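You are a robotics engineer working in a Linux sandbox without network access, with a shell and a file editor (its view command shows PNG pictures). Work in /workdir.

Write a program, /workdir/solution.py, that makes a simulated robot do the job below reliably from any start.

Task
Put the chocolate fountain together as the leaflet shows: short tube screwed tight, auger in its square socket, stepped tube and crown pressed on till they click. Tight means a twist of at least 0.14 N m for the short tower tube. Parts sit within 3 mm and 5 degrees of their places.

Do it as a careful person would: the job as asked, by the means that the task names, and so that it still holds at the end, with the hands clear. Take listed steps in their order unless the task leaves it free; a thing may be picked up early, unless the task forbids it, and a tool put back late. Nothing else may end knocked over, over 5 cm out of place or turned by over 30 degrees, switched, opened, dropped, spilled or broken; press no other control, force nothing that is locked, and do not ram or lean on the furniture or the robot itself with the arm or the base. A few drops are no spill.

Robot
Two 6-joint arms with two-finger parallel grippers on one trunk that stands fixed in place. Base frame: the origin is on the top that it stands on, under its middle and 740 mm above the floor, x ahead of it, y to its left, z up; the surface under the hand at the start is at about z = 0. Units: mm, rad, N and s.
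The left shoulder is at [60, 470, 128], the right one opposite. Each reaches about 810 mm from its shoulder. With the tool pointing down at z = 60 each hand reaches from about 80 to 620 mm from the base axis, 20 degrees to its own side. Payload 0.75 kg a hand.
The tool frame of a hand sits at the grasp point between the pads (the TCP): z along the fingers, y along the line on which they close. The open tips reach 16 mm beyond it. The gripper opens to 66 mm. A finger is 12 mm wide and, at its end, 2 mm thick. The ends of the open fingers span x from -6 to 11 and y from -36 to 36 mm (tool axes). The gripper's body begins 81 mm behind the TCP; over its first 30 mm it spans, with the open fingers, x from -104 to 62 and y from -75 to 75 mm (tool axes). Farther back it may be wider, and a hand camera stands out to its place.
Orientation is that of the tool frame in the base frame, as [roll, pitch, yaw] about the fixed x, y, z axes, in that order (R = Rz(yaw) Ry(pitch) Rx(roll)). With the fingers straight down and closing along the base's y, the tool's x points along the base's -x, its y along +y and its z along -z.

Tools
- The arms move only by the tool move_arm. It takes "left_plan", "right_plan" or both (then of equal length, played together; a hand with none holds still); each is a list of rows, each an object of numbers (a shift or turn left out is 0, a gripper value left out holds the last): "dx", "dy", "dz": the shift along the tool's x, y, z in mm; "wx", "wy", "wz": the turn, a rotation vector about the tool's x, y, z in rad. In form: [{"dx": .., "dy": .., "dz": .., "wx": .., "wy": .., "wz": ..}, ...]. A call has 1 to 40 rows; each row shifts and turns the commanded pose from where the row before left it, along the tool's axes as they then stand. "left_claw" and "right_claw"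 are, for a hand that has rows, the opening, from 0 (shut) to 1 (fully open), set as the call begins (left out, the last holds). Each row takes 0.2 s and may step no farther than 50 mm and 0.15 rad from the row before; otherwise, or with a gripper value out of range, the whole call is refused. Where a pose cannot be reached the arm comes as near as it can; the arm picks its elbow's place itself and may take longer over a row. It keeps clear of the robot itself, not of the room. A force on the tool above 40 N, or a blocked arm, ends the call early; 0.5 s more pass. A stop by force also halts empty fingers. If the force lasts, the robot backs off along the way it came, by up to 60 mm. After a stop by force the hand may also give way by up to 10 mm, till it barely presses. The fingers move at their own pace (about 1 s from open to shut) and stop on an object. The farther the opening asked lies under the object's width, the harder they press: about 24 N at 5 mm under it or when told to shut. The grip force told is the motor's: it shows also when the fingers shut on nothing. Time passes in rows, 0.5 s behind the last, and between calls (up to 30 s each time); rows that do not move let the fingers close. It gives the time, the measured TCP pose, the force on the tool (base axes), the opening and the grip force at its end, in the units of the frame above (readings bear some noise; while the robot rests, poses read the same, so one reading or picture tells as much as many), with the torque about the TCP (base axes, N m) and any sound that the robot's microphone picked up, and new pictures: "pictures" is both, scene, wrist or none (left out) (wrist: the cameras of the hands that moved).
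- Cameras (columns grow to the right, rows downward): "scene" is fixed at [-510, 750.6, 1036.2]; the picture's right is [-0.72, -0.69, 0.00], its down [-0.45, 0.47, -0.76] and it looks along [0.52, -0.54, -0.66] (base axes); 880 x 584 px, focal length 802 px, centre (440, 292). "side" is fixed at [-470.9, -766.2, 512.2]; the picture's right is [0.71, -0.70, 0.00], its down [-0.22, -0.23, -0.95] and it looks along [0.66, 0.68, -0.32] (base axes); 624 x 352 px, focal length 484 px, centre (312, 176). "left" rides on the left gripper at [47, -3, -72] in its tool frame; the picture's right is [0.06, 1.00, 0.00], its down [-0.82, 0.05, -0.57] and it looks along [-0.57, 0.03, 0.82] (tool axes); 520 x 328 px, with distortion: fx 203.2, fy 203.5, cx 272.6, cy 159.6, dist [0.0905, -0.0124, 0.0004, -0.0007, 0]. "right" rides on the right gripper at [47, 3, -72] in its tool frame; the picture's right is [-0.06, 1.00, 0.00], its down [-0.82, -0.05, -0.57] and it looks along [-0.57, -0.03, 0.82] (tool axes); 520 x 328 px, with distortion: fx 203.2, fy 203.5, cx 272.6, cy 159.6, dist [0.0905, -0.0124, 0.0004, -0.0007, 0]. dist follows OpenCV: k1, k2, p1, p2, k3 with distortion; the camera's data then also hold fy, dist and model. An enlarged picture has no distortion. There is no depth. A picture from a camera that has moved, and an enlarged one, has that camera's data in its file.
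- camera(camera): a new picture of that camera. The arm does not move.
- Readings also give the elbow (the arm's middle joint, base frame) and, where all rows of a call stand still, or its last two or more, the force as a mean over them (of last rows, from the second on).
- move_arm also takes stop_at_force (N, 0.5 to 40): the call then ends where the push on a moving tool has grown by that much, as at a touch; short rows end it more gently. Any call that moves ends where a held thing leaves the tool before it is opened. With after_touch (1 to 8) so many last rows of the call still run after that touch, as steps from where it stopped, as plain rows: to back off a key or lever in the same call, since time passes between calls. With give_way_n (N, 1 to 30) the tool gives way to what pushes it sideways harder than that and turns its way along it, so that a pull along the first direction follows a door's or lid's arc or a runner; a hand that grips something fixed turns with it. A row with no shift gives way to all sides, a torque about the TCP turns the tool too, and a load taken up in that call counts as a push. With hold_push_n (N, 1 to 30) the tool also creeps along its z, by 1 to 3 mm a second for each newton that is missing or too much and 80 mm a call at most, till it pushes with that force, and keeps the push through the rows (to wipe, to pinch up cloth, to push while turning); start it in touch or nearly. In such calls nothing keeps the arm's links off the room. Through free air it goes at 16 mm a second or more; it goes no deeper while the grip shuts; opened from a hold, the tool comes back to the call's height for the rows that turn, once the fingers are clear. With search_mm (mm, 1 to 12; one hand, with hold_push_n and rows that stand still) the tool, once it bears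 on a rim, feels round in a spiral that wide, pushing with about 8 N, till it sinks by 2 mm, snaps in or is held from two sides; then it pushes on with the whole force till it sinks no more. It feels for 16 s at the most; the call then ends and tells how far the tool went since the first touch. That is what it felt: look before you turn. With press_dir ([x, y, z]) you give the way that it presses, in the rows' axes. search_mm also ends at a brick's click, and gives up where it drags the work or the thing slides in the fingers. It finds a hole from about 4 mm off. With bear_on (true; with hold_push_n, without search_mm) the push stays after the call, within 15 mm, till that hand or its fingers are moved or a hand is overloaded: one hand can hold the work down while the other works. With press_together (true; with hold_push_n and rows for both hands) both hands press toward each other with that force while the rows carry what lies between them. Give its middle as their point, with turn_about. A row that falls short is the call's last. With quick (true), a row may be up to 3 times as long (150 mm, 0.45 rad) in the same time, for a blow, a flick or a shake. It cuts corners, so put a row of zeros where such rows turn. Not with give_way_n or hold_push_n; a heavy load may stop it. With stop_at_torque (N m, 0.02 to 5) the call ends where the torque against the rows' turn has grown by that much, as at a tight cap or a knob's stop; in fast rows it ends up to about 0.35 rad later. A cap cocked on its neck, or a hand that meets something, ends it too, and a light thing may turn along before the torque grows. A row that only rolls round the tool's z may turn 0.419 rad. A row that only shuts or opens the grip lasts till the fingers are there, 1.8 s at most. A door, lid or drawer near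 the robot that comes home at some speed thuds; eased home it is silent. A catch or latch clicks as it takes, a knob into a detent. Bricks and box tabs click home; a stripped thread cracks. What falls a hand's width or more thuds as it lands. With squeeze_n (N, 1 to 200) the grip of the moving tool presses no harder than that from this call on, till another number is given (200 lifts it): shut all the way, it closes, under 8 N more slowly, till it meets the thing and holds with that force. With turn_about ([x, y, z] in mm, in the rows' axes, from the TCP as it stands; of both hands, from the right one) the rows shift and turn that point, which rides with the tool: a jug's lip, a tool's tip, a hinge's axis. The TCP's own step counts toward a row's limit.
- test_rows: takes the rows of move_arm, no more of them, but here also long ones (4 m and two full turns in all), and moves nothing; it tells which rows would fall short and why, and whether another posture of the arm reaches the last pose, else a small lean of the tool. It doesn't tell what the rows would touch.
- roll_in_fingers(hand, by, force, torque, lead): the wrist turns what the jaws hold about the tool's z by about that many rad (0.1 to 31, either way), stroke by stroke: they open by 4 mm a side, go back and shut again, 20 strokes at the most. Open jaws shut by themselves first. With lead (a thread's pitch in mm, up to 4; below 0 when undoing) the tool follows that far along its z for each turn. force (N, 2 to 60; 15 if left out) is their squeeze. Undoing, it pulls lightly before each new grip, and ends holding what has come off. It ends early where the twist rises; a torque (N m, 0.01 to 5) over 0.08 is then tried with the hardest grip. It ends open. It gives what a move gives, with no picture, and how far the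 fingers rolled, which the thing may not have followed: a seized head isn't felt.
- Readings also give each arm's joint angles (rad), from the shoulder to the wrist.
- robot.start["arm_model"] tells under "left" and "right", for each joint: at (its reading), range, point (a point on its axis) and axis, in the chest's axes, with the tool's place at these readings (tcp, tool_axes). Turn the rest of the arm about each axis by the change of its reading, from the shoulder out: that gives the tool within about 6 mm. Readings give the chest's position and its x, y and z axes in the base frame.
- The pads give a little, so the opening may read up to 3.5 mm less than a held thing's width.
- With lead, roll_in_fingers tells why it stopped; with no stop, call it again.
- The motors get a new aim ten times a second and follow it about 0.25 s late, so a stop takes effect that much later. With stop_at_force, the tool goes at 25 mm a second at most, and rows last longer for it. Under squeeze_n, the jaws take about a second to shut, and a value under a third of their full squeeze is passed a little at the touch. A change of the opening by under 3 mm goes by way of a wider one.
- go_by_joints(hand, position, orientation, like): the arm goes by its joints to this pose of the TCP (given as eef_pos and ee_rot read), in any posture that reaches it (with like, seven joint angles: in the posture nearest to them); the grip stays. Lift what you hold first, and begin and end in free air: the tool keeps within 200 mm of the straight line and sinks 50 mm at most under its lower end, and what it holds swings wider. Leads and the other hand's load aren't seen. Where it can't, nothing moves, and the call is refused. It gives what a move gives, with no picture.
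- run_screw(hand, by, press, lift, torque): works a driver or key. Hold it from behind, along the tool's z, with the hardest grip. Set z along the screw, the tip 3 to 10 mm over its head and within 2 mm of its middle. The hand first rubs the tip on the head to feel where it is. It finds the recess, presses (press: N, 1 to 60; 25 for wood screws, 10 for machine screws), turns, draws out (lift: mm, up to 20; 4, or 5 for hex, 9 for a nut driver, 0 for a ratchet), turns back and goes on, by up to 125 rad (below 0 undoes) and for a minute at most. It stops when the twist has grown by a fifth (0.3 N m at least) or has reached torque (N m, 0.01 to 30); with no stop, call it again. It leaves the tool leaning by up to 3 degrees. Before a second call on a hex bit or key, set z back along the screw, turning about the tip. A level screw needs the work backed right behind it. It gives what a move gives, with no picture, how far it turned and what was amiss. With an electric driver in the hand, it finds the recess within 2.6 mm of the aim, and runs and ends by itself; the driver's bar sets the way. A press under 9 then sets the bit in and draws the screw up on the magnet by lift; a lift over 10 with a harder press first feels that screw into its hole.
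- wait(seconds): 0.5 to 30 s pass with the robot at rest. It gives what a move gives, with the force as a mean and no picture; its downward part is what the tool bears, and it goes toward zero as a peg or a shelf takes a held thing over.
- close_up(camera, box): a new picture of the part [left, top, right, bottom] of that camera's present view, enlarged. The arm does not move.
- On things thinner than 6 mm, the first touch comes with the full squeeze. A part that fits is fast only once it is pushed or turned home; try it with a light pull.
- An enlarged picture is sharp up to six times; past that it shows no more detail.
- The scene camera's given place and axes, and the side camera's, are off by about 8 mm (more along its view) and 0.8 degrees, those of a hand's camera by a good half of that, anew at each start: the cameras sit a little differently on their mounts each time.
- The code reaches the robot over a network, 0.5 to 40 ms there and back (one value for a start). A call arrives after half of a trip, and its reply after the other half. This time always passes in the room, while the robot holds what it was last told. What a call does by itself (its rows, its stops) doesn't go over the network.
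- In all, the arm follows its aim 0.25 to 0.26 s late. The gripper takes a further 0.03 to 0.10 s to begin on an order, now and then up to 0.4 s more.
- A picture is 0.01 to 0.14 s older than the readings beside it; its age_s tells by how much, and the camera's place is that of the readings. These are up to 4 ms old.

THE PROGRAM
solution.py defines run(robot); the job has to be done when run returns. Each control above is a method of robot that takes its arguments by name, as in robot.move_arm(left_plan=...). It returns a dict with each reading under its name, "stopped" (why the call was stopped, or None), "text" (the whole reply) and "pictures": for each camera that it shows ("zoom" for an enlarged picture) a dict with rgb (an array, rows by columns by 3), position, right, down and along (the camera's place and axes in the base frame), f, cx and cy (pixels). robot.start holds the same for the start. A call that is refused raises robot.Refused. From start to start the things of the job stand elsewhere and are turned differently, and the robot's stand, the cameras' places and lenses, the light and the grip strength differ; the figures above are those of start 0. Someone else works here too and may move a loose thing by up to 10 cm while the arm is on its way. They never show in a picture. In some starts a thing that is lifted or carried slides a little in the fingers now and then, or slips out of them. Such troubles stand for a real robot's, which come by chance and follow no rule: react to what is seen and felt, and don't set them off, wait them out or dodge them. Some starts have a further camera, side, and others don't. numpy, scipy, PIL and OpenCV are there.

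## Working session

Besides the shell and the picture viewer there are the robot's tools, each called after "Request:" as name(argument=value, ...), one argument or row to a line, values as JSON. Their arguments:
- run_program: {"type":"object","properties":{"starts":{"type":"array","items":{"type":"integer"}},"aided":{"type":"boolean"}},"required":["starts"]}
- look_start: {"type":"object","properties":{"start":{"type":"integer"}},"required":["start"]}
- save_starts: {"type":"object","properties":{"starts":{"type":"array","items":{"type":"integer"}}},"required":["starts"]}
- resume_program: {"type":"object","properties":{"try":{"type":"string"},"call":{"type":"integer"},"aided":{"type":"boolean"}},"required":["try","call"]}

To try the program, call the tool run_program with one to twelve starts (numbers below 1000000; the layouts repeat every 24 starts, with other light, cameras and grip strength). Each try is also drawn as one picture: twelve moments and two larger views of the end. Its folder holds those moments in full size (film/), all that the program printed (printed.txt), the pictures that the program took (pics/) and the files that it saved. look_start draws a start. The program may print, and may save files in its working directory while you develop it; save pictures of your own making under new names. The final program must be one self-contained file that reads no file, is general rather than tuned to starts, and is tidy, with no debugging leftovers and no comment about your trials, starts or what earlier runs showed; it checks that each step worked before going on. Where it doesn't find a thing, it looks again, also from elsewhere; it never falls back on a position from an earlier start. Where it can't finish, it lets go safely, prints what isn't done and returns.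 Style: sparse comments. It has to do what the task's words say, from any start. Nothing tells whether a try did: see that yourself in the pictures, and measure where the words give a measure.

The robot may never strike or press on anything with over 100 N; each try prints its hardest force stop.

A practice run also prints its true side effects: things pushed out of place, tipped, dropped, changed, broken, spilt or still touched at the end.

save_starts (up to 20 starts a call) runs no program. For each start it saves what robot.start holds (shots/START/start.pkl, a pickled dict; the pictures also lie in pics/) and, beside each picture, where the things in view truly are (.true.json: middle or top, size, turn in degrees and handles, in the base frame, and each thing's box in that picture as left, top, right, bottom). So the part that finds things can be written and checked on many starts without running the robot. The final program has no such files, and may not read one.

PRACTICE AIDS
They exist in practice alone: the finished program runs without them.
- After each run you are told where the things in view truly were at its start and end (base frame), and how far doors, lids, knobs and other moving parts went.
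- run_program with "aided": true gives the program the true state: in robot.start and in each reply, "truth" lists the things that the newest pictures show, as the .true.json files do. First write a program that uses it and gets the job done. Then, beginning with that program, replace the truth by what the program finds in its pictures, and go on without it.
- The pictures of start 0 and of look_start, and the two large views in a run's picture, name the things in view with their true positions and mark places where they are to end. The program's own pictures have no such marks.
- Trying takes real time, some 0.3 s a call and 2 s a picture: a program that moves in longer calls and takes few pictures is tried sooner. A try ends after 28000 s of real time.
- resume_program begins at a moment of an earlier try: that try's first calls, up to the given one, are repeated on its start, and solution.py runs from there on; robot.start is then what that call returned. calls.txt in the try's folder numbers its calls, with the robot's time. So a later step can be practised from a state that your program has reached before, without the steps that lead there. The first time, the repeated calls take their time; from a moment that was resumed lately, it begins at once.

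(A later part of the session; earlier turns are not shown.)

```bash
cd /workdir/dev; ls; wc -l a_geom.py b_vision.py c_shapes.py d_model.py e_arm.py f_cell.py g_find.py h_scout.py i_task.py dbg.py x11.py; cat build.sh; cat x11.py; cat dbg.py; cat lg.sh
```

```text
a_geom.py
b_vision.py
build.sh
c_shapes.py
ck.py
ck.sh
d_model.py
dbg.py
e_arm.py
f_cell.py
fake.py
g_find.py
h_scout.py
i_task.py
lg.sh
log.txt
mont.py
off.py
old
tool.py
x10.py
x11.py
x12.py
x7.py
x8.py
x9.py
   82 a_geom.py
  144 b_vision.py
  194 c_shapes.py
  174 d_model.py
  124 e_arm.py
  180 f_cell.py
  118 g_find.py
  124 h_scout.py
  462 i_task.py
   98 dbg.py
   11 x11.py
 1711 total
#!/bin/bash
cd /workdir/dev; cat a_geom.py b_vision.py c_shapes.py d_model.py e_arm.py f_cell.py g_find.py h_scout.py i_task.py "$@" > ../solution.py; python3 -c "import sys; sys.path.insert(0,'/workdir'); sys.dont_write_bytecode=True; import solution"


_mount = Job.mount
def mount(self, step):
    self.cell.arms['left'].call(STILL); checkpoint(self, 'before ' + step.name); _mount(self, step)
Job.mount = mount
def run(robot):
    t0 = time.time(); job = Job(Spy(robot))
    try: job.run(); print('ALL DONE', job.cell.snaps)
    except Exception as e: log(traceback.format_exc()); print('FAILED', repr(e))
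    finally: save_record(job.cell); print('real', round(time.time() - t0), 'cpu', round(time.process_time()))


# ---- development only
import pickle, time, os, io, traceback
np.set_printoptions(precision=2, suppress=True, linewidth=200)
LOGF = open('log.txt', 'w', buffering=1)
def log(*a): print(*a, file=LOGF)
TRUE = {'base': 'fountain base', 'large tier': 'large fountain tier', 'middle tier': 'middle fountain tier', 'small tier': 'small fountain tier', 'crown': 'fountain crown', 'short tube': 'short tower tube', 'stepped tube': 'stepped tower tube', 'stand': 'auger stand', 'auger': 'fountain auger'}
SHOTS, RECORD, LAST, NCALL = [], [], {}, [0]
class Spy:
    def __init__(s, robot): s._r = robot; s.start = robot.start; s.Refused = robot.Refused
    def __getattr__(s, name):
        def f(**k):
            NCALL[0] += 1; r = getattr(s._r, name)(**k)
            if r.get('truth') is not None: LAST['truth'] = {t['name']: t for t in r['truth']}
            extra = [l for l in r['text'].split('\n') if not l.startswith(('time_s', 'left_', 'right_', 'chest')) and 'joints allow' not in l]
            if name not in ('camera', 'close_up') and (extra or set(k) - {'left_plan', 'right_plan'}): log('    >', NCALL[0], name, {a: b for a, b in k.items() if 'plan' not in a}, ' | '.join(extra)[:500], 'w', r.get('left_grip_width'), r.get('right_grip_width'))
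            LAST['reply'] = r
            if 'heard' in r['text']: log('   HEARD', repr(r.get('heard')))
            return r
        return f
_fit_shape = fit_shape
def fit_shape(pic, shape, t0, R0, cov, screens=()):
    t = time.process_time()
    fit = _fit_shape(pic, shape, t0, R0, cov, screens)
    SHOTS.append(dict(pic=pic, t0=t0, R0=R0, cov=cov, fit=fit, dt=time.process_time() - t, screens=screens, shape=shape))
    return fit
def overlay(pic, fit, scale=1.3):
    im = cv2.resize(pic.rgb[:, :, ::-1], None, fx=scale, fy=scale, interpolation=cv2.INTER_CUBIC)
    if fit is not None:
        for (u, v), q in zip(fit.uv, fit.support):
            cv2.circle(im, (int(round(((u + .5) * scale - .5) * 16)), int(round(((v + .5) * scale - .5) * 16))), 14, (0, 255, 0) if q > .2 else (255, 0, 255), -1, cv2.LINE_AA, 4)
    return im
_look = Cell.look
def look(self, camera, body, *a, **k):
    SHOTS.clear()
    name = ([m for m, s in SHAPES.items() if s is body.shape] + ['?'])[0]
    ok = _look(self, camera, body, *a, **k)
    if SHOTS:
        s = max(SHOTS, key=lambda s: s['fit'].quality if s['fit'] else 0); f = s['fit']; i = NCALL[0]
        os.makedirs('fits', exist_ok=True)
        cv2.imwrite(f'fits/{i:03d}_{camera}_{name.replace(" ", "")}.jpg', overlay(s['pic'], f), [1, 85])
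        c = self.frame(self.model.cameras[camera]); b = self.frame(body); pic = s['pic']
        RECORD.append(dict(call=i, camera=camera, name=name, hand=body.hand, data=dict(f=pic.f[0], cx=pic.c[0] + .5, cy=pic.c[1] + .5), jpg=cv2.imencode('.jpg', pic.rgb, [1, 97])[1], t0=s['t0'], R0=s['R0'], cov=s['cov'], cam=(c.p, c.R), body=(b.p, b.R), ok=ok,
                           fit=f and (f.t, f.R, f.quality), arms={h: (a.q, a.width, a.pose()[:2]) for h, a in self.arms.items()},
                           screens=[(SOLID_NAMES.get(id(sh)), p, R) for sh, p, R in s['screens']]))
        msg = f'  look {i} {camera} {name}{"*" if body.hand else ""} d={norm(s["t0"]):.0f}'
        if f is not None:
            msg += f' q={f.quality:.2f} n={len(f.uv)} moved {f.t - s["t0"]} {np.degrees(norm(swing(f.R[:, 2], s["R0"][:, 2]))):.1f}deg'
        if len(SHOTS) > 1: msg += ' of ' + str([round(float(s['fit'].quality), 2) for s in SHOTS if s['fit']])
        if ok:
            e, _ = self.model.misfit(self.model.sightings[-1]); msg += f' chi {e @ self.model.sightings[-1][-1] @ e:.0f}'
        else: msg += ' REJECTED'
        t = LAST.get('truth', {}).get(TRUE.get(name))
        if t: msg += f' | true {t["centre"]} tilt {t["tilt"]} off {(b.at(body.shape.height / 2) - t["centre"]).round(1)}'
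        log(msg)
    else: log(f'  look {camera} {name}: not in view')
    return ok
Cell.look = look
SOLID_NAMES = {id(s): f'SHAPES[{n!r}]' for n, s in SHAPES.items()}
for n in ('FINGERS[0]', 'FINGERS[1]', 'GRIPPER', 'FOREARM', 'UPPER_ARM', 'ARM_FOOT', 'MAST', 'MAST_FOOT'): SOLID_NAMES[id(eval(n))] = n
_drive = Arm.drive
def drive(self, path, **k):
    r = _drive(self, path, **k); p, R, _ = self.pose(); p1, R1, _ = self.pose(path[-1])
    log(f'  m{NCALL[0]} t={r["time_s"]:.0f} {self.hand} {len(path)} -> {p.round(1)} err {(p - p1).round(1)} rot {np.degrees(norm(rotvec(R @ R1.T))):.1f} F {self.force} w {self.width} {r["stopped"] or ""}')
    return r
Arm.drive = drive
def snap(cell, camera, P=None, rad=None, tag=''):
    c = cell.frame(cell.model.cameras[camera]); lens = cell.lenses[camera]
    if P is None: d = cell.robot.camera(camera=camera)['pictures'][camera]
    else:
        t = c.R.T @ (P - c.p); uv = lens.pixel(t); size = np.array([lens.w, lens.h]); half = np.maximum(lens.f[0] * rad / t[2], size / 12)
        try: d = cell.robot.close_up(camera=camera, box=np.r_[np.maximum(uv - half, 0), np.minimum(uv + half, size)].round().astype(int).tolist())['pictures']['zoom']
        except cell.robot.Refused as e: log('refused', tag, e); return
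    os.makedirs('snaps', exist_ok=True); cv2.imwrite(f'snaps/{NCALL[0]:03d}_{tag}.png', d['rgb'][..., ::-1])
def save_record(cell):
    pickle.dump(dict(record=RECORD, x=cell.model.x, cams={n: cell.model.local(b) for n, b in cell.model.cameras.items()}, parts={n: (cell.frame(b).p, cell.frame(b).R) for n, b in cell.parts.items()}), open('record.pkl', 'wb'))
    for h in HANDS:
        x = cell.model.x[cell.model.errors[h]]; log(h, 'dq', np.degrees(x[:6]), 'dp', x[6:], 'cam', cell.model.local(cell.model.cameras[h])[0], np.degrees(cell.model.x[cell.model.cameras[h].index[3:]]))
    log('cpu', time.process_time(), 'unknowns', len(cell.model.x))
import base64, zlib
def _named():
    g = globals(); d = {n: v for n, v in g.items() if isinstance(v, type) and v.__module__ == Job.__module__}
    d.update({n: eval(n) for n in SOLID_NAMES.values()}); d['SOCKET'] = SOCKET
    return d
def checkpoint(job, tag, *extra):
    ids = {id(v): n for n, v in _named().items()}; ids[id(job.cell.robot)] = 'ROBOT'
    class P(pickle.Pickler):
        def persistent_id(s, o): return 'IMG' if isinstance(o, np.ndarray) and o.ndim == 3 and o.size > 1e5 else ids.get(id(o))
    b = io.BytesIO(); job.model.factor = None; P(b, 4).dump((job, NCALL[0], extra))
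    os.makedirs('ck', exist_ok=True); open(f'ck/{NCALL[0]:04d}_{tag.replace(" ", "")}.txt', 'w').write(base64.b64encode(zlib.compress(b.getvalue())).decode()); log('CHECKPOINT', NCALL[0], tag)
def restore(robot, text):
    names = _named(); names['ROBOT'] = robot; names['IMG'] = None
    class U(pickle.Unpickler):
        def persistent_load(s, n): return names[n]
    job, NCALL[0], extra = U(io.BytesIO(zlib.decompress(base64.b64decode(text)))).load()
    return (job, *extra)
def truth(*names): return ' '.join(f'{n}: {t["centre"]} turn {t.get("yaw")} tilt {t["tilt"]}' for n in names for t in [LAST.get('truth', {}).get(TRUE[n])] if t)
#!/bin/bash
# lg.sh RUN : compact log
sed 's/ tilt 0//g; s/moved //; s/; the commanded pose is now the measured one//; s/  */ /g' /workdir/runs/$1/log.txt | grep -v '^ File\|^ [a-z~^]*[~^]'
```

```bash
cd /workdir/dev; cat i_task.py
```

```text
# ---------------------------------------------------------------- the job

Gate = namedtuple('Gate', 'part high low tight')  # the height low on the held part passes the height high on this part
Step = namedtuple('Step', 'name height width pitches seat gates')  # held at this height and width, to sit at seat
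Plan = namedtuple('Plan', 'arm pitch pick put')  # the hand's lean, and its headings at both ends of the way

STEPS = [
    Step('short tube', 43, 50, (0, 25, 40), 78, [Gate('base', 94, 0, True)]),
    Step('auger', 180, 11.5, (25, 35, 45), 78, [Gate('short tube', 75, 0, False), Gate('base', 94, 0, True)]),
    Step('large tier', 36, 52, (58,), 107, [Gate('auger', 191, 26.8, False), Gate('short tube', 75, 26.8, True)]),
    Step('stepped tube', 55, 40, (35, 45), 141,
         [Gate('auger', 191, 0, False), Gate('auger', 163, 0, False), Gate('short tube', 75, 0, True)]),
    Step('middle tier', 32, 47, (40, 30, 50), 155.2,
         [Gate('auger', 191, 22.8, False), Gate('stepped tube', 112, 22.8, False),
          Gate('stepped tube', 74, 22.8, True)]),
    Step('small tier', 28, 42, (25, 35, 45), 197.2,
         [Gate('auger', 191, 18.8, False), Gate('stepped tube', 112, 18.8, True)]),
    Step('crown', 26, 54, (25, 35, 45), 241, [Gate('auger', 191, 0, False), Gate('stepped tube', 112, 0, True)]),
]
SNAPPING = {'stepped tube': (104, 18), 'crown': (26, 36)}  # where it can be gripped on the tower; the opening to press
LEAD = 3.2
PAD = np.array([2.7, 0, 9])
STILL = [{'dx': 0.}]


class Job:
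    def __init__(self, robot):
        self.cell = Cell(robot)
        self.scout, self.model, self.parts = Scout(self.cell), self.cell.model, self.cell.parts
        self.done, self.plan, self.home = [], None, None

    def frame(self, name):
        return self.cell.frame(self.parts[name])

    def tower(self):
        return [body for name, body in self.parts.items() if name == 'base' or body.parent]

    def top(self):
        return max(self.cell.frame(body).p[2] + body.shape.height for body in self.tower())

    def seat(self, step):
        return self.frame('base').at(step.seat)

    # ---- choosing a grip

    def grip(self, point, az, pitch):
        """The tool's pose that holds a part at that point."""
        R = attitude(az, pitch * DEG)
        return point - R @ (PAD if pitch else PAD * UP), R

    def rise(self, step):
        """How far above its grip the hand comes in, and how far it lifts the part."""
        if self.parts[step.name].parent:
            return self.top() + 15 - self.frame(step.name).p[2]
        return SHAPES[step.name].height - step.height + 35

    def shaft(self, arm, step, foot, az, pitch, rise, solids):
        """The cost and the top posture of an upright way down to the grip; None if blocked or out of reach."""
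        p, R = self.grip(foot + step.height * UP, az, pitch)
        path = []
        for z in np.linspace(rise, 0, 3):
            path.append(arm.posture(p + z * UP, R, path[-1] if path else None))
            if path[-1] is None or arm.chain.room(path[-1]) < 0.1:
                return None
        gap = min(self.cell.clearance(arm, q, solids, 66) for q in path)
        if gap < 4 or abs(path[-1] - path[0]).max() > 1.2:
            return None
        room = min(arm.chain.room(q) for q in path)
        return 30 / min(gap, 25) + 0.2 / room + norm(path[-1] - path[0]), path[0]

    def choose(self, step):
        """The best plan for taking the part from where it stands to the tower."""
        part, at, seat = self.parts[step.name], self.frame(step.name), self.seat(step)
        twist, ways = rotvec(self.frame('base').R @ at.R.T)[2], np.arange(-12, 12) * 15 * DEG
        rest = self.cell.solids([part] + self.tower())
        solids = rest if part.parent else self.cell.solids([part] + [self.parts['stand']] * (step.name == 'auger'))
        options = []
        for arm in self.cell.arms.values():
            for k, pitch in enumerate(step.pitches if norm(at.p - arm.chain.shoulder) < 780 else ()):
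                puts = [(to, self.shaft(arm, step, seat, to, pitch, self.top() + 15 - seat[2], rest))
                        for to in arm.chain.bearing(seat) + ways[9:16]]
                puts = [(to, *way) for to, way in puts if way]
                for az in (arm.chain.bearing(seat) - twist + ways) if puts else ():
                    pick = self.shaft(arm, step, at.p, az, pitch, self.rise(step), solids)
                    for to, cost, q in puts if pick else ():
                        if part.shape.round or abs(wrap(az + twist - to, np.pi / 2)) < 0.01:
                            cost += pick[0] + 0.3 * norm(q - pick[1]) + 0.2 * abs(q[5]) + 0.3 * k
                            options.append((cost + 2 * (pitch > step.pitches[0] == 0), Plan(arm, pitch, az, to)))
        if not options:
            raise Trouble(f'no grip takes the {step.name} to the tower')
        return min(options, key=lambda option: option[0])[1]

    # ---- keeping track of things

    def spot(self, arm, name):
        """Whether the hand's camera shows the standing part where it was, or close by."""
        look = self.cell.look
        return look(arm.hand, self.parts[name]) or look(arm.hand, self.cell.renew(name, [8, 8, .5, .01, .01, .1]))

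    def track(self, arm, step):
        """Checks that the hand still holds the part, and measures how."""
        if arm.width < step.width - 6:
            raise Trouble(f'the {step.name} is not in the hand')
        for camera, k in (arm.hand, 1), (arm.hand, 4), (self.cell.other(arm).hand, 3):
            if self.cell.look(camera, self.cell.renew(step.name, k * np.array([2, .7, 2, .015, .06, .015]), step.height)):
                return
        raise Trouble(f'the {step.name} does not show in the hand')

    def resight(self, *cameras):
        """Measures the base anew, as it may have been shifted."""
        base = self.cell.renew('base', [10, 10, .2, .002, .002, .05])
        if not sum(self.cell.look(camera, base) for camera in cameras):
            raise Moved('base')

    def read_socket(self, arm):
        """Looks down the short tube at how the square socket is turned."""
        self.cell.park(self.cell.other(arm))
        for side in 0, 0.7, -0.7:
            for _ in range(2):
                mouth = self.frame('base').at(94)
                if self.cell.vantage(arm, mouth, [(5, 200), (15, 200), (25, 200)], [side], without=self.tower()):
                    self.resight(arm.hand)
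                if norm(self.frame('base').at(94) - mouth) < 8:
                    break
            base = self.cell.renew('base', [.5, .5, .2, .002, .002, .2])
            if self.cell.look(arm.hand, base, SOCKET, np.arange(4) * np.pi / 8):
                return self.cell.look(arm.hand, base)
        raise Trouble('the socket does not show')

    def station(self, arm, step, avoid):
        """Takes the hand's camera to where it has the tower from the side."""
        target = self.frame('base').at((self.top() + step.seat) / 2)
        self.cell.vantage(arm, target, [(220, 90), (260, 120), (300, 160), (200, 200)], (0, .4, -.4, .8, -.8),
                          avoid, self.tower())

    def measure(self, step):
        """How far the part on the tower is beside and above its seat, and its lean; None where it does not show."""
        for k in 1, 3:
            body = self.cell.renew(step.name, k * np.array([1.5, 1.5, 3, .02, .02, .05]), step.height)
            if sum(self.cell.look(hand, body) for hand in HANDS):
                f = self.cell.frame(body)
                off = f.at(body.shape.height / 2) - self.seat(step) - UP * body.shape.height / 2
                log('MEASURE', step.name, off, np.degrees(swing(UP, f.R[:, 2])), self.cell.snaps, truth(step.name, 'base'))
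                return norm(off[:2]), off[2], norm(swing(UP, f.R[:, 2]))
        return None

    def sits(self, step):
        found = self.measure(step)
        return found and found[0] < 2.5 and abs(found[1]) < 2.2 and found[2] < 4 * DEG

    # ---- handling

    def shift(self, arm, by, mm=15., **options):
        p, R, _ = arm.pose()
        return arm.slide(p + by, R, mm, **options)

    def take(self, step):
        cell, (arm, pitch, az, _), rise = self.cell, self.plan, self.rise(step)

        def aim(above):
            p, R = self.grip(self.frame(step.name).at(step.height), az, pitch)
            return p + above * UP, R

        cell.park(cell.other(arm))
        cell.travel(arm, arm.posture(*aim(rise)), claw=66)
        if not self.spot(arm, step.name):
            raise Moved(step.name)
        arm.settle(*aim(rise - 12), 2.5, 2)
        arm.slide(*aim(6), touch=True)
        arm.settle(*aim(0), 1.2, 3)
        if not self.spot(arm, step.name):
            arm.slide(*aim(rise))
            raise Moved(step.name)
        arm.settle(*aim(0), 2, 2)
        arm.call(STILL * 5, claw=0)
        f, (p, R, _) = self.frame(step.name), arm.pose()
        if not self.parts[step.name].parent:
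            self.home = f.p, attitude(az, pitch * DEG)
        cell.place(step.name, f.p, f.R, [1] * 6, arm.hand)
        arm.slide(p + rise * UP, R)
        self.track(arm, step)

    def upright(self, arm, point, low, nominal):
        """The tool's pose near nominal that holds the part upright, with its height low at the point."""
        p, R = self.model.local(arm.held)
        axes = turn(swing(nominal @ R[:, 2], UP)) @ nominal
        if not arm.held.shape.round:
            below = self.frame('base' if norm((point - self.frame('base').p)[:2]) < 30 else 'stand')
            axes = turn(UP * wrap(rotvec(below.R @ (axes @ R).T)[2], np.pi / 2)) @ axes
        return point - axes @ (p + low * R[:, 2]), axes

    def over(self, gate, above):
        arm, pitch, _, az = self.plan
        return self.upright(arm, self.frame(gate.part).at(gate.high) + above * UP, gate.low, attitude(az, pitch * DEG))

    def offset(self, gate):
        return self.cell.frame(self.plan.arm.held).at(gate.low) - self.frame(gate.part).at(gate.high)

    def watch(self, step, gate):
        arm, watcher = self.plan.arm, self.cell.other(self.plan.arm)
        self.track(arm, step)
        self.cell.look(watcher.hand, arm.held)
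        for camera in watcher.hand, arm.hand:
            self.cell.look(camera, self.parts[gate.part])

    def enter(self, step, gate):
        """Lines the held part up just above the gate and lowers it in; where it catches, it is lifted again."""
        arm = self.plan.arm
        for attempt in range(8):
            arm.slide(*self.over(gate, 10 if attempt == 0 else 6), touch=attempt > 0)
            if attempt > 1:
                self.resight(self.cell.other(arm).hand, arm.hand)
            if gate.tight or attempt or gate is step.gates[0]:
                self.watch(step, gate)
            arm.slide(*self.over(gate, 4))
            aside = RNG.normal(size=3) * [.5, .5, 0] * (attempt > 2)
            for _ in range(6):
                e = self.offset(gate) + aside
                if norm(e[:2]) < (0.6 if gate.tight else 1.5):
                    break
                self.shift(arm, -e * [1, 1, 0] - UP * (max(0.3, e[2] - 4) if e[2] > 1 else e[2] - 5))
            e = self.offset(gate) + aside
            self.shift(arm, -e * [.5, .5, 0] - UP * (e[2] + 8), 2.5, touch=True)
            if gate.tight or arm.width < step.width - 6:
                self.track(arm, step)
            log('gate', gate, attempt, e, '->', self.offset(gate))
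            if self.offset(gate)[2] < -3.5:
                return
        raise Trouble(f'the {step.name} does not go onto the {gate.part}')

    def lower(self, step):
        """Lowers the part to its seat, with a little more push each time."""
        arm, gate = self.plan.arm, step.gates[-1]
        for push in 2, 4, 7, 10:
            depth = self.seat(step)[2] + gate.low - self.frame(gate.part).at(gate.high)[2]
            arm.slide(*self.over(gate, depth - push), 4, touch=True)
            self.track(arm, step)
            log('SEAT', push, self.offset(gate) - depth * UP, self.cell.snaps, truth(step.name))
            if self.offset(gate)[2] - depth < 2 and (self.cell.snaps or step.name not in SNAPPING):
                break

    def insert(self, step):
        cell, arm, first = self.cell, self.plan.arm, step.gates[0]
        watcher = cell.other(arm)
        if step.name == 'auger':
            self.read_socket(watcher)
        hover = self.top() + 15 - self.frame(first.part).at(first.high)[2] + first.low
        way = [arm.posture(*self.over(gate, above)) for gate, above in ((first, hover), (step.gates[-1], -10))]
        if any(q is None for q in way):
            raise Awry(f'the {step.name} is held awry')
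        self.station(watcher, step, [solid for q in way for solid in arm.solids(q)])
        self.resight(watcher.hand)
        cell.travel(arm, arm.posture(*self.over(first, hover)))
        self.track(arm, step)
        before = self.frame('base').p
        self.resight(watcher.hand)
        if norm(self.frame('base').p - before) > 10:
            raise Moved('base')
        for gate in step.gates:
            self.enter(step, gate)
        if step.name not in ('short tube', 'crown'):
            self.lower(step)
        self.let_go(arm, step, self.parts['base'])

    def let_go(self, arm, step, parent=None):
        f = self.frame(step.name)
        arm.call(STILL * 5, claw=66)
        self.cell.place(step.name, f.p, f.R, [1, 1, 3, .02, .02, .05], parent=parent)

    def withdraw(self, arm):
        """Draws an open hand that is at the tower back from it, in the plane between its fingers."""
        p, R, _ = arm.pose()
        if norm((p - self.frame('base').p)[:2]) < 40 and p[2] < self.top() + 25:
            back = unit(np.cross(UP, R[:, 1]))
            arm.slide(p + 15 * UP + 70 * back - 20 * R[:, 2], R, touch=True)

    def set_down(self, step):
        """Puts the held part back where it was taken."""
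        cell, arm, (foot, nominal) = self.cell, self.plan.arm, self.home
        cell.park(cell.other(arm))
        cell.travel(arm, arm.posture(*self.upright(arm, foot + self.rise(step) * UP, 0, nominal)))
        self.track(arm, step)
        arm.settle(*self.upright(arm, foot + 22 * UP, 0, nominal), 0.8, 5)
        arm.slide(*self.upright(arm, foot - 3 * UP, 0, nominal), 4, touch=True)
        self.let_go(arm, step)
        self.shift(arm, self.rise(step) * UP)

    # ---- fastening

    def stroke(self, arm, angle, **options):
        """Turns the gripped short tube clockwise about its axis, following the thread."""
        (p, R, _), axis, path = arm.pose(), self.frame('short tube').at(50), [arm.q]
        for a in np.linspace(0, angle, int(angle / 0.14) + 2)[1:]:
            spin, sink = turn(-a * UP), a * LEAD / 2 / np.pi + min(a, 1)
            path.append(arm.posture(axis + spin @ (p - axis) - sink * UP, spin @ R, path[-1]))
            if path[-1] is None:
                raise Trouble('the wrist does not turn that far')
        arm.drive(path[1:], touch=True, **options)

    def centre(self, arm, step, roll):
        """Rolls the open hand round the short tube and centres it. Returns the twist read with nothing to turn."""
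        arm.drive(arm.sweep(arm.q, np.r_[arm.q[:5], roll - 0.15]))
        arm.drive([arm.q + [0, 0, 0, 0, 0, 0.1]])
        idle = arm.twist
        self.resight(arm.hand)
        found = self.measure(step)
        if not found or found[0] > 4 or found[1] > 14:
            raise Trouble('the short tube is not on the boss')
        R = arm.pose(np.r_[arm.q[:5], roll])[1]
        arm.settle(self.frame(step.name).at(48), turn(swing(R[:, 2], -UP)) @ R, 0.8, 4)
        return idle

    def screw(self, step):
        """Turns the short tube home stroke by stroke, and then tight."""
        cell, foot, peaks = self.cell, self.frame(step.name).p, []
        arm = min(cell.arms.values(), key=lambda arm: norm(foot - arm.chain.shoulder) + 0.1 * norm(foot - arm.pose()[0]))
        square = attitude(arm.chain.bearing(foot), 0)
        self.withdraw(cell.other(arm))
        cell.park(cell.other(arm))
        if arm.pose()[1][2, 2] > -0.98 or norm(arm.pose()[0] - foot) > 80:
            self.withdraw(arm)
            cell.travel(arm, arm.posture(foot + 65 * UP + 65 * square[:, 0], square), claw=66)
            self.resight(arm.hand)
            arm.slide(self.frame(step.name).at(55), square)
        try:
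            for _ in range(9):
                idle, left = self.centre(arm, step, -2.7), (self.frame(step.name).p - self.seat(step))[2]
                arm.call(STILL * 5, claw=0)
                if left > 1:
                    self.stroke(arm, min((left - 0.6) * 2 * np.pi / LEAD, 5.2), stop_at_torque=0.15)
                for _ in range(30 if left <= 1 else 0):
                    self.stroke(arm, 0.08)
                    log('   twist', arm.twist, idle)
                    peaks += [arm.twist - idle] * (arm.twist - idle > 0.25)
                    if sum(peaks) > 0.6:
                        break
                arm.call(STILL * 4, claw=66)
                if peaks:
                    return
            raise Trouble('the short tube does not get tight')
        finally:
            arm.drive(arm.sweep(arm.q, np.r_[arm.q[:5], 0]), claw=66)

    def press(self, step, joints):
        """Presses on the part's top rim with the flats of both fingers, till that many joints have clicked."""
        cell, arm, height = self.cell, self.plan.arm, SHAPES[step.name].height
        R = attitude(arm.chain.bearing(self.seat(step)) + 0.5 * np.sign(arm.chain.shoulder[1]), 70 * DEG)

        def pose(above):
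            return self.frame(step.name).at(height + above) - R @ [10.7, 0, 8.3], R

        cell.travel(arm, arm.posture(*pose(40)), claw=SNAPPING[step.name][1])
        self.resight(cell.other(arm).hand)
        self.measure(step)
        arm.settle(*pose(8), 1, 4)
        for above in range(2, -20, -3):
            arm.slide(*pose(above), 3, touch=True)
            log('PRESS', above, cell.snaps, truth(step.name, 'stepped tube', 'base'))
            if cell.snaps >= joints:
                break
        arm.slide(*pose(40), touch=True)

    def loosen(self, step):
        """Lifts the part a little and lets it down again, so that a joint that has not clicked starts afresh."""
        arm, pitch, _, az = self.plan
        p, R = self.grip(self.frame(step.name).at(SNAPPING[step.name][0]), az, pitch)
        self.cell.travel(arm, arm.posture(p + 50 * UP, R), claw=66)
        arm.settle(p, R, 1, 4)
        arm.call(STILL * 5, claw=0)
        for pull in range(3, 30, 2):
            arm.slide(p + pull * UP, R, touch=True)
            if arm.pose()[0][2] > p[2] + 4:
                break
        arm.slide(p + 3 * UP, R, touch=True)
        arm.call(STILL * 5, claw=66)
        self.withdraw(arm)

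    def latch(self, step):
        """Sees to it that the part's joint and all those below it have clicked."""
        joints = list(SNAPPING).index(step.name) + 1
        for attempt in range(5):
            if self.cell.snaps >= joints:
                return
            if attempt:
                self.loosen(step)
            self.press(step, joints)
        if self.cell.snaps < joints:
            raise Trouble(f'the {step.name} does not click')

    # ---- the steps

    def mount(self, step):
        for attempt in range(6):
            try:
                if not self.parts[step.name].parent:
                    if not self.parts[step.name].hand:
                        self.plan = self.choose(step)
                        log('=====', step.name, self.plan.arm.hand, self.plan.pitch, np.degrees(wrap(np.array(self.plan[2:]))))
                        self.take(step)
                    self.insert(step)
                return self.finish(step)
            except Trouble as trouble:
                log('TROUBLE', repr(trouble), truth(step.name, 'base'))
                print(step.name, repr(trouble))
                self.recover(step, trouble)
        raise Trouble(f'the {step.name} is not in its place')

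    def finish(self, step):
        if step.name == 'short tube':
            self.screw(step)
        for arm in self.cell.arms.values():
            self.withdraw(arm)
        if step.name in SNAPPING or step.name == 'small tier':
            self.latch(STEPS[3] if step.name == 'small tier' else step)
        self.resight(*HANDS)
        if not self.sits(step):
            raise Askew(f'the {step.name} does not sit right')

    def recover(self, step, trouble):
        cell, body = self.cell, self.parts[step.name]
        lost = body.hand and cell.arms[body.hand].width < step.width - 6
        if body.hand:
            arm = cell.arms[body.hand]
            if norm((arm.pose()[0] - self.frame('base').p)[:2]) < 60:
                self.shift(arm, UP * max(self.top() + 15 - self.frame(step.name).p[2], 1), touch=True)
            if lost:
                arm.call(STILL, claw=66)
                cell.place(step.name, self.seat(step), EYE, [2, 2, 5, .03, .03, .1], parent=self.parts['base'])
            elif isinstance(trouble, Awry):
                self.set_down(step)
        for arm in cell.arms.values():
            if not arm.held:
                self.withdraw(arm)
        if trouble.args == ('base',):
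            cell.clear()
            self.scout.find_base()
        elif isinstance(trouble, Moved):
            self.scout.find('stand' if step.name == 'auger' else step.name)
        elif lost or isinstance(trouble, Askew):
            self.locate(step)

    def locate(self, step):
        """Looks for a part that has got away: on the tower, and then on the table."""
        for arm in self.cell.arms.values():
            self.station(arm, step, ())
        self.resight(*HANDS)
        if self.sits(step):
            return
        if self.measure(step):
            self.plan = self.choose(step)
            return self.take(step)
        self.cell.place(step.name, self.home[0], EYE, [5, 5, .2, .002, .002, .1])
        self.scout.find('stand' if step.name == 'auger' else step.name)

    def run(self):
        self.scout.start()
        for step in STEPS:
            self.mount(step)
            self.done.append(step.name)
        self.cell.clear()
```

```bash
cd /workdir/dev; cat d_model.py e_arm.py
```

```text
# ---------------------------------------------------------------- the arms' geometry and the model of the scene

class Chain:
    """An arm's kinematics in the base frame."""
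    JOINTS = [0, 1, 3, 4, 5, 6]

    def __init__(self, start, hand):
        m = start['arm_model'][hand]
        axes, chest = np.array(start['chest axes']).T, np.array(start['chest position'])
        self.q0, self.limits = np.array(m['at'])[self.JOINTS], np.array(m['range'])[self.JOINTS]
        self.points = np.array(m['point'])[self.JOINTS] @ axes.T + chest
        self.axes = unit(np.array(m['axis'])[self.JOINTS] @ axes.T)
        self.p0 = axes @ m['tcp'] + chest
        self.R0 = Rotation.from_matrix(axes @ np.array(m['tool_axes']).T).as_matrix()
        self.shoulder = self.points[1]
        self.limits[[2, 4], 0] = 0.3, 0.15  # keeps the elbow and the wrist from going straight

    def forward(self, q):
        """Tool place and axes, the joints' places, and the Jacobian."""
        R, t, points, axes = EYE, np.zeros(3), np.zeros((6, 3)), np.zeros((6, 3))
        for i in range(6):
            points[i], axes[i] = R @ self.points[i] + t, R @ self.axes[i]
            R = R @ turn(self.axes[i] * (q[i] - self.q0[i]))
            t = points[i] - R @ self.points[i]
        p = R @ self.p0 + t
        return p, R @ self.R0, points, np.vstack([np.cross(axes, p - points).T, axes.T])

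    def inverse(self, p, R, q):
        scale = np.array([.005] * 3 + [1.] * 3)
        for _ in range(30):
            p1, R1, _, J = self.forward(q)
            e, J = np.r_[p - p1, cv2.Rodrigues(R @ R1.T)[0][:, 0]] * scale, J * scale[:, None]
            if abs(e).max() < 3e-5:
                return q
            step = np.linalg.solve(J.T @ J + 1e-4 * np.eye(6), J.T @ e)
            q = q + step * min(1, 0.5 / abs(step).max())
        return None

    def room(self, q):
        """How far the nearest joint is from its limit."""
        return min((q - self.limits[:, 0]).min(), (self.limits[:, 1] - q).min())

    def bearing(self, p):
        return np.arctan2(*(p - self.shoulder)[1::-1])

    def guess(self, p, R):
        """A posture with the elbow up and the wrist bent down, near the pose."""
        side, az = np.sign(self.axes[0, 2]), self.bearing(p - 200 * R[:, 2])
        across = np.cross(UP, heading(az))
        return np.array([side * az, 0, 1.3, 0, 1.1, side * np.arctan2(R[:, 0] @ across, R[:, 1] @ across)])

    def angles(self, reply, hand):
        """The joint readings, with their rounding refined by the tool's position reading."""
        q = np.array(reply[hand + '_joint angles'])[self.JOINTS]
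        p, _, _, J = self.forward(q)
        return q + J[:3].T @ np.linalg.solve(J[:3] @ J[:3].T + 300 ** 2 * EYE, reply[hand + '_eef_pos'] - p)


class Frame:
    """A pose, with its Jacobian (speed of the origin, turn rate) over the model's unknowns at index."""

    def __init__(self, p, R, index=(), J=np.zeros((6, 0))):
        self.p, self.R, self.index, self.J = p, R, np.array(index, int), J

    def at(self, height):
        return self.p + height * self.R[:, 2]

    def child(self, p, R, index, pivot):
        at = self.R @ p
        J = np.hstack([self.J, np.kron(np.eye(2), self.R)])
        J[:3, :-6] -= skew(at) @ self.J[3:]
        J[:3, -3:] = self.R @ skew(pivot * R[:, 2])
        return Frame(self.p + at, self.R @ R, np.r_[self.index, index], J)


class Stop:
    """An arm's reading at rest; its own unknowns take up the encoders' steps."""

    def __init__(self, hand, q, index=None):
        self.hand, self.q, self.index = hand, q, index


class Body:
    """Something rigid on the table, in a hand or on a parent. Its unknown turn is about the height pivot."""

    def __init__(self, shape, p, R, index, hand=None, parent=None, pivot=0.):
        self.shape, self.p, self.R, self.index = shape, p, R, index
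        self.hand, self.parent, self.pivot = hand, parent, pivot


class Model:
    def __init__(self, start):
        self.x, self.sigma, self.sightings, self.factor = np.zeros(0), np.zeros(0), [], None
        self.chains = {h: Chain(start, h) for h in HANDS}
        self.errors = {h: self.unknowns([1 * DEG, .5 * DEG, .5 * DEG] + [3 * DEG] * 3 + [8, 8, 3]) for h in HANDS}
        self.cameras = {}
        for name, d in start['pictures'].items():
            p = np.array(d['position'], float)
            R = Rotation.from_matrix(np.array([d['right'], d['down'], d['along']]).T).as_matrix()
            if name in HANDS:
                tool = Rotation.from_euler('xyz', start[name + '_ee_rot']).as_matrix()
                self.cameras[name] = Body(None, tool.T @ (p - start[name + '_eef_pos']), tool.T @ R,
                                          self.unknowns([4, 4, 5] + [.5 * DEG] * 3), name)
            else:
                self.cameras[name] = Body(None, p, R, self.unknowns([10] * 3 + [.8 * DEG] * 3))

    def unknowns(self, sigma):
        self.x, self.sigma, self.factor = np.r_[self.x, np.zeros(len(sigma))], np.r_[self.sigma, sigma], None
        return np.arange(len(self.x) - len(sigma), len(self.x))

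    def tool(self, stop):
        index = self.errors[stop.hand]
        q = stop.q + self.x[index[:6]] + (0 if stop.index is None else self.x[stop.index])
        p, R, _, J = self.chains[stop.hand].forward(q)
        frame = Frame(p + self.x[index[6:]], R, index, np.hstack([J, np.eye(6)[:, :3]]))
        if stop.index is not None:
            frame.index, frame.J = np.r_[index, stop.index], np.hstack([frame.J, J])
        return frame

    def local(self, body):
        R = turn(self.x[body.index[3:]]) @ body.R
        return body.p + self.x[body.index[:3]] + body.pivot * (body.R - R)[:, 2], R

    def frame(self, body, stops=None):
        return self.support(body, stops).child(*self.local(body), body.index, body.pivot)

    def support(self, body, stops):
        if body.hand:
            return self.tool(stops[body.hand])
        return self.frame(body.parent) if body.parent else Frame(np.zeros(3), EYE)

    def relative(self, camera, body, stops):
        """The body as the camera has it."""
        c, b = self.frame(self.cameras[camera], stops), self.frame(body, stops)
        J = np.hstack([b.J, -c.J])
        J[:3, len(b.index):] += skew(b.p - c.p) @ c.J[3:]
        index, back = np.unique(np.r_[b.index, c.index], return_inverse=True)
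        J = np.kron(np.eye(2), c.R.T) @ J @ np.eye(len(index))[back]
        return Frame(c.R.T @ (b.p - c.p), c.R.T @ b.R, index, J)

    def covariance(self, frame):
        if self.factor is None:
            self.solve(1)
        J = np.zeros((6, len(self.x)))
        J[:, frame.index] = frame.J * self.sigma[frame.index]
        return J @ cho_solve(self.factor, J.T, check_finite=False)

    def misfit(self, sighting):
        camera, body, stops, t, R, spins, weight = sighting
        f = self.relative(camera, body, stops)
        twist = swing(f.R[:, 2], R[:, 2]) if spins else cv2.Rodrigues(R @ f.R.T)[0][:, 0]
        return np.r_[t - f.p, twist], f

    def add(self, camera, body, stops, fit, spins):
        info = fit.info / (0.3 ** 2 + 0.002 * fit.support.sum())
        ray = np.r_[fit.t * 0.0012, 0, 0, 0]
        weight = info @ np.linalg.inv(np.eye(6) + (spread(0.08, 0.08 * DEG) + np.outer(ray, ray)) @ info)
        self.sightings.append((camera, body, dict(stops), fit.t, fit.R, spins, (weight + weight.T) / 2))
        self.solve()

    def solve(self, rounds=3):
        for k in range(rounds):
            H, g = np.eye(len(self.x)), -self.x / self.sigma
            for s in self.sightings:
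                e, f = self.misfit(s)
                fresh = k == 0 and rounds > 1 and s is self.sightings[-1]
                W = s[-1] / (1 if fresh else 1 + e @ s[-1] @ e / 20)
                J = f.J * self.sigma[f.index]
                H[np.ix_(f.index, f.index)] += J.T @ W @ J
                g[f.index] += J.T @ W @ e
            self.factor = cho_factor(H, check_finite=False)
            self.x = self.x + self.sigma * cho_solve(self.factor, g, check_finite=False)


# ---------------------------------------------------------------- moving an arm

def along(a, b):
    """A frame at a whose z points to b."""
    return a, turn(swing(UP, unit(b - a)))


class Arm:
    SLACK = np.array([3.8, 9, 6, 2.5, 1.5, 3]) / 1000
    SAG = np.array([0, -4, -3, 0, -4.5, 0]) / 1000

    def __init__(self, cell, hand):
        self.cell, self.hand, self.model, self.chain = cell, hand, cell.model, cell.model.chains[hand]
        self.lag, self.stop, self.anchor = np.zeros(6), Stop(hand, None), None

    @property
    def held(self):
        return next((body for body in self.cell.parts.values() if body.hand == self.hand), None)

    def read(self, reply):
        self.q = self.chain.angles(reply, self.hand)
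        self.width, self.grip = reply[self.hand + '_grip_width'], reply[self.hand + '_grasp_force']
        self.force, self.twist = np.array(reply[self.hand + '_ft_force']), reply[self.hand + '_wrist_torque'][2]
        near = self.anchor is not None and abs(self.q - self.anchor).max() < 0.35
        self.stop = Stop(self.hand, self.q, self.stop.index if near else None)

    def fix(self):
        """The present stop, with unknowns for what the arm's model misses round this posture."""
        if self.stop.index is None:
            self.stop.index, self.anchor = self.model.unknowns([.0006] * 3 + [.001] * 3), self.q
        return self.stop

    def errors(self):
        x = self.model.x[self.model.errors[self.hand]]
        return x[:6] + (0 if self.stop.index is None else self.model.x[self.stop.index]), x[6:]

    def pose(self, q=None):
        """Where the tool truly is at these readings, with the joints' places."""
        dq, dp = self.errors()
        p, R, points, _ = self.chain.forward((self.q if q is None else q) + dq)
        return p + dp, R, points + dp

    def posture(self, p, R, near=None):
        """The readings at which the tool truly has this pose, or None."""
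        dq, dp = self.errors()
        q = self.chain.inverse(p - dp, R, self.chain.guess(p, R) if near is None else near + dq)
        if q is None:
            return None
        if near is None:
            q = wrap(q if q[4] > 0 else q * [1, 1, 1, 1, -1, 1] + [0, 0, 0, np.pi, 0, np.pi])
        return q - dq if self.chain.room(q - dq) > 0.04 else None

    def solids(self, q=None, width=None):
        """The arm's bulk as (shape, place, axes), from the fingers inward."""
        p, R, points = self.pose(q)
        half = R[:, 1] * (self.width if width is None else width) / 2
        return [(FINGERS[0], p + half, R), (FINGERS[1], p - half, R), (GRIPPER, p, R),
                (FOREARM, *along(points[2], points[4])), (UPPER_ARM, *along(points[1], points[2]))]

    def sweep(self, a, b, mm=40., rad=0.13):
        """Postures that lead from a to b by the joints, a row apart."""
        J = [self.chain.forward(a + (b - a) * u)[3] @ (b - a) for u in (0, .5, 1)]
        n = int(np.ceil(max(max(norm(v[:3]) / mm, norm(v[3:]) / rad) for v in J) + 1e-6))
        return [a + (b - a) * (i + 1) / n for i in range(n)]

    def straight(self, p, R, mm=15., q=None):
        """Postures that lead the tool straight to this pose."""
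        path = [self.q if q is None else q]
        p0, R0, _ = self.pose(path[0])
        w = rotvec(R @ R0.T)
        n = int(np.ceil(max(norm(p - p0) / mm, norm(w) / 0.08, 1e-6)))
        for i in range(1, n + 1):
            path.append(self.posture(p0 + (p - p0) * i / n, turn(w * i / n) @ R0, path[-1]))
            if path[-1] is None or abs(path[-1] - path[-2]).max() > 0.5:
                return None
        return path[1:]

    def rows(self, path):
        """Rows along the path. Each joint is led by its friction's slack, on the side to which it moves."""
        rows, last = [], self.q
        p0, R0 = self.chain.forward(last + self.lag + self.SAG)[:2]
        for q in path:
            lag = self.SLACK * np.sign(q - last) * (abs(q - last) * len(path) > 8e-4)
            p, R = self.chain.forward(q + lag + self.SAG)[:2]
            d, w = R0.T @ (p - p0), rotvec(R0.T @ R)
            n = int(np.ceil(max(norm(d) / 49, norm(w) / 0.148, 1e-6)))
            for i in range(n):
                step = np.r_[turn(-w * i / n) @ d, w] / n
                rows.append(dict(zip(('dx', 'dy', 'dz', 'wx', 'wy', 'wz'), step.tolist())))
            last, p0, R0 = q, p, R
        return rows, lag

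    def drive(self, path, touch=False, **options):
        """Runs the path and returns the last reply. Unless it may touch, a shortfall counts as the servo's bias."""
        for i in range(0, len(path), 30):
            piece = path[i:i + 30]
            (rows, lag), far = self.rows(piece), abs(piece[-1] - self.q).max() > 0.15
            reply = self.call(rows + [{'dx': 0.}], **options)
            short = piece[-1] - self.q
            self.lag = lag + short * (1 if touch else 0.2 if far else 0.5)
            if reply['stopped']:
                self.lag = np.zeros(6)
                break
        return reply

    def call(self, rows, claw=None, **options):
        if claw is not None:
            options[self.hand + '_claw'] = float(np.clip(claw / 66, 0, 1))
        return self.cell.call('move_arm', **{self.hand + '_plan': rows}, **options)

    def slide(self, p, R, mm=15., **options):
        path = self.straight(p, R, mm)
        if path is None:
            raise Trouble(f'the {self.hand} arm does not reach {p.round()}')
        return self.drive(path, **options)

    def settle(self, p, R, within=0.3, tries=4):
        for _ in range(tries):
            at, axes, _ = self.pose()
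            if norm(at - p) < within and norm(rotvec(axes @ R.T)) < within * DEG:
                break
            self.slide(p, R)
```

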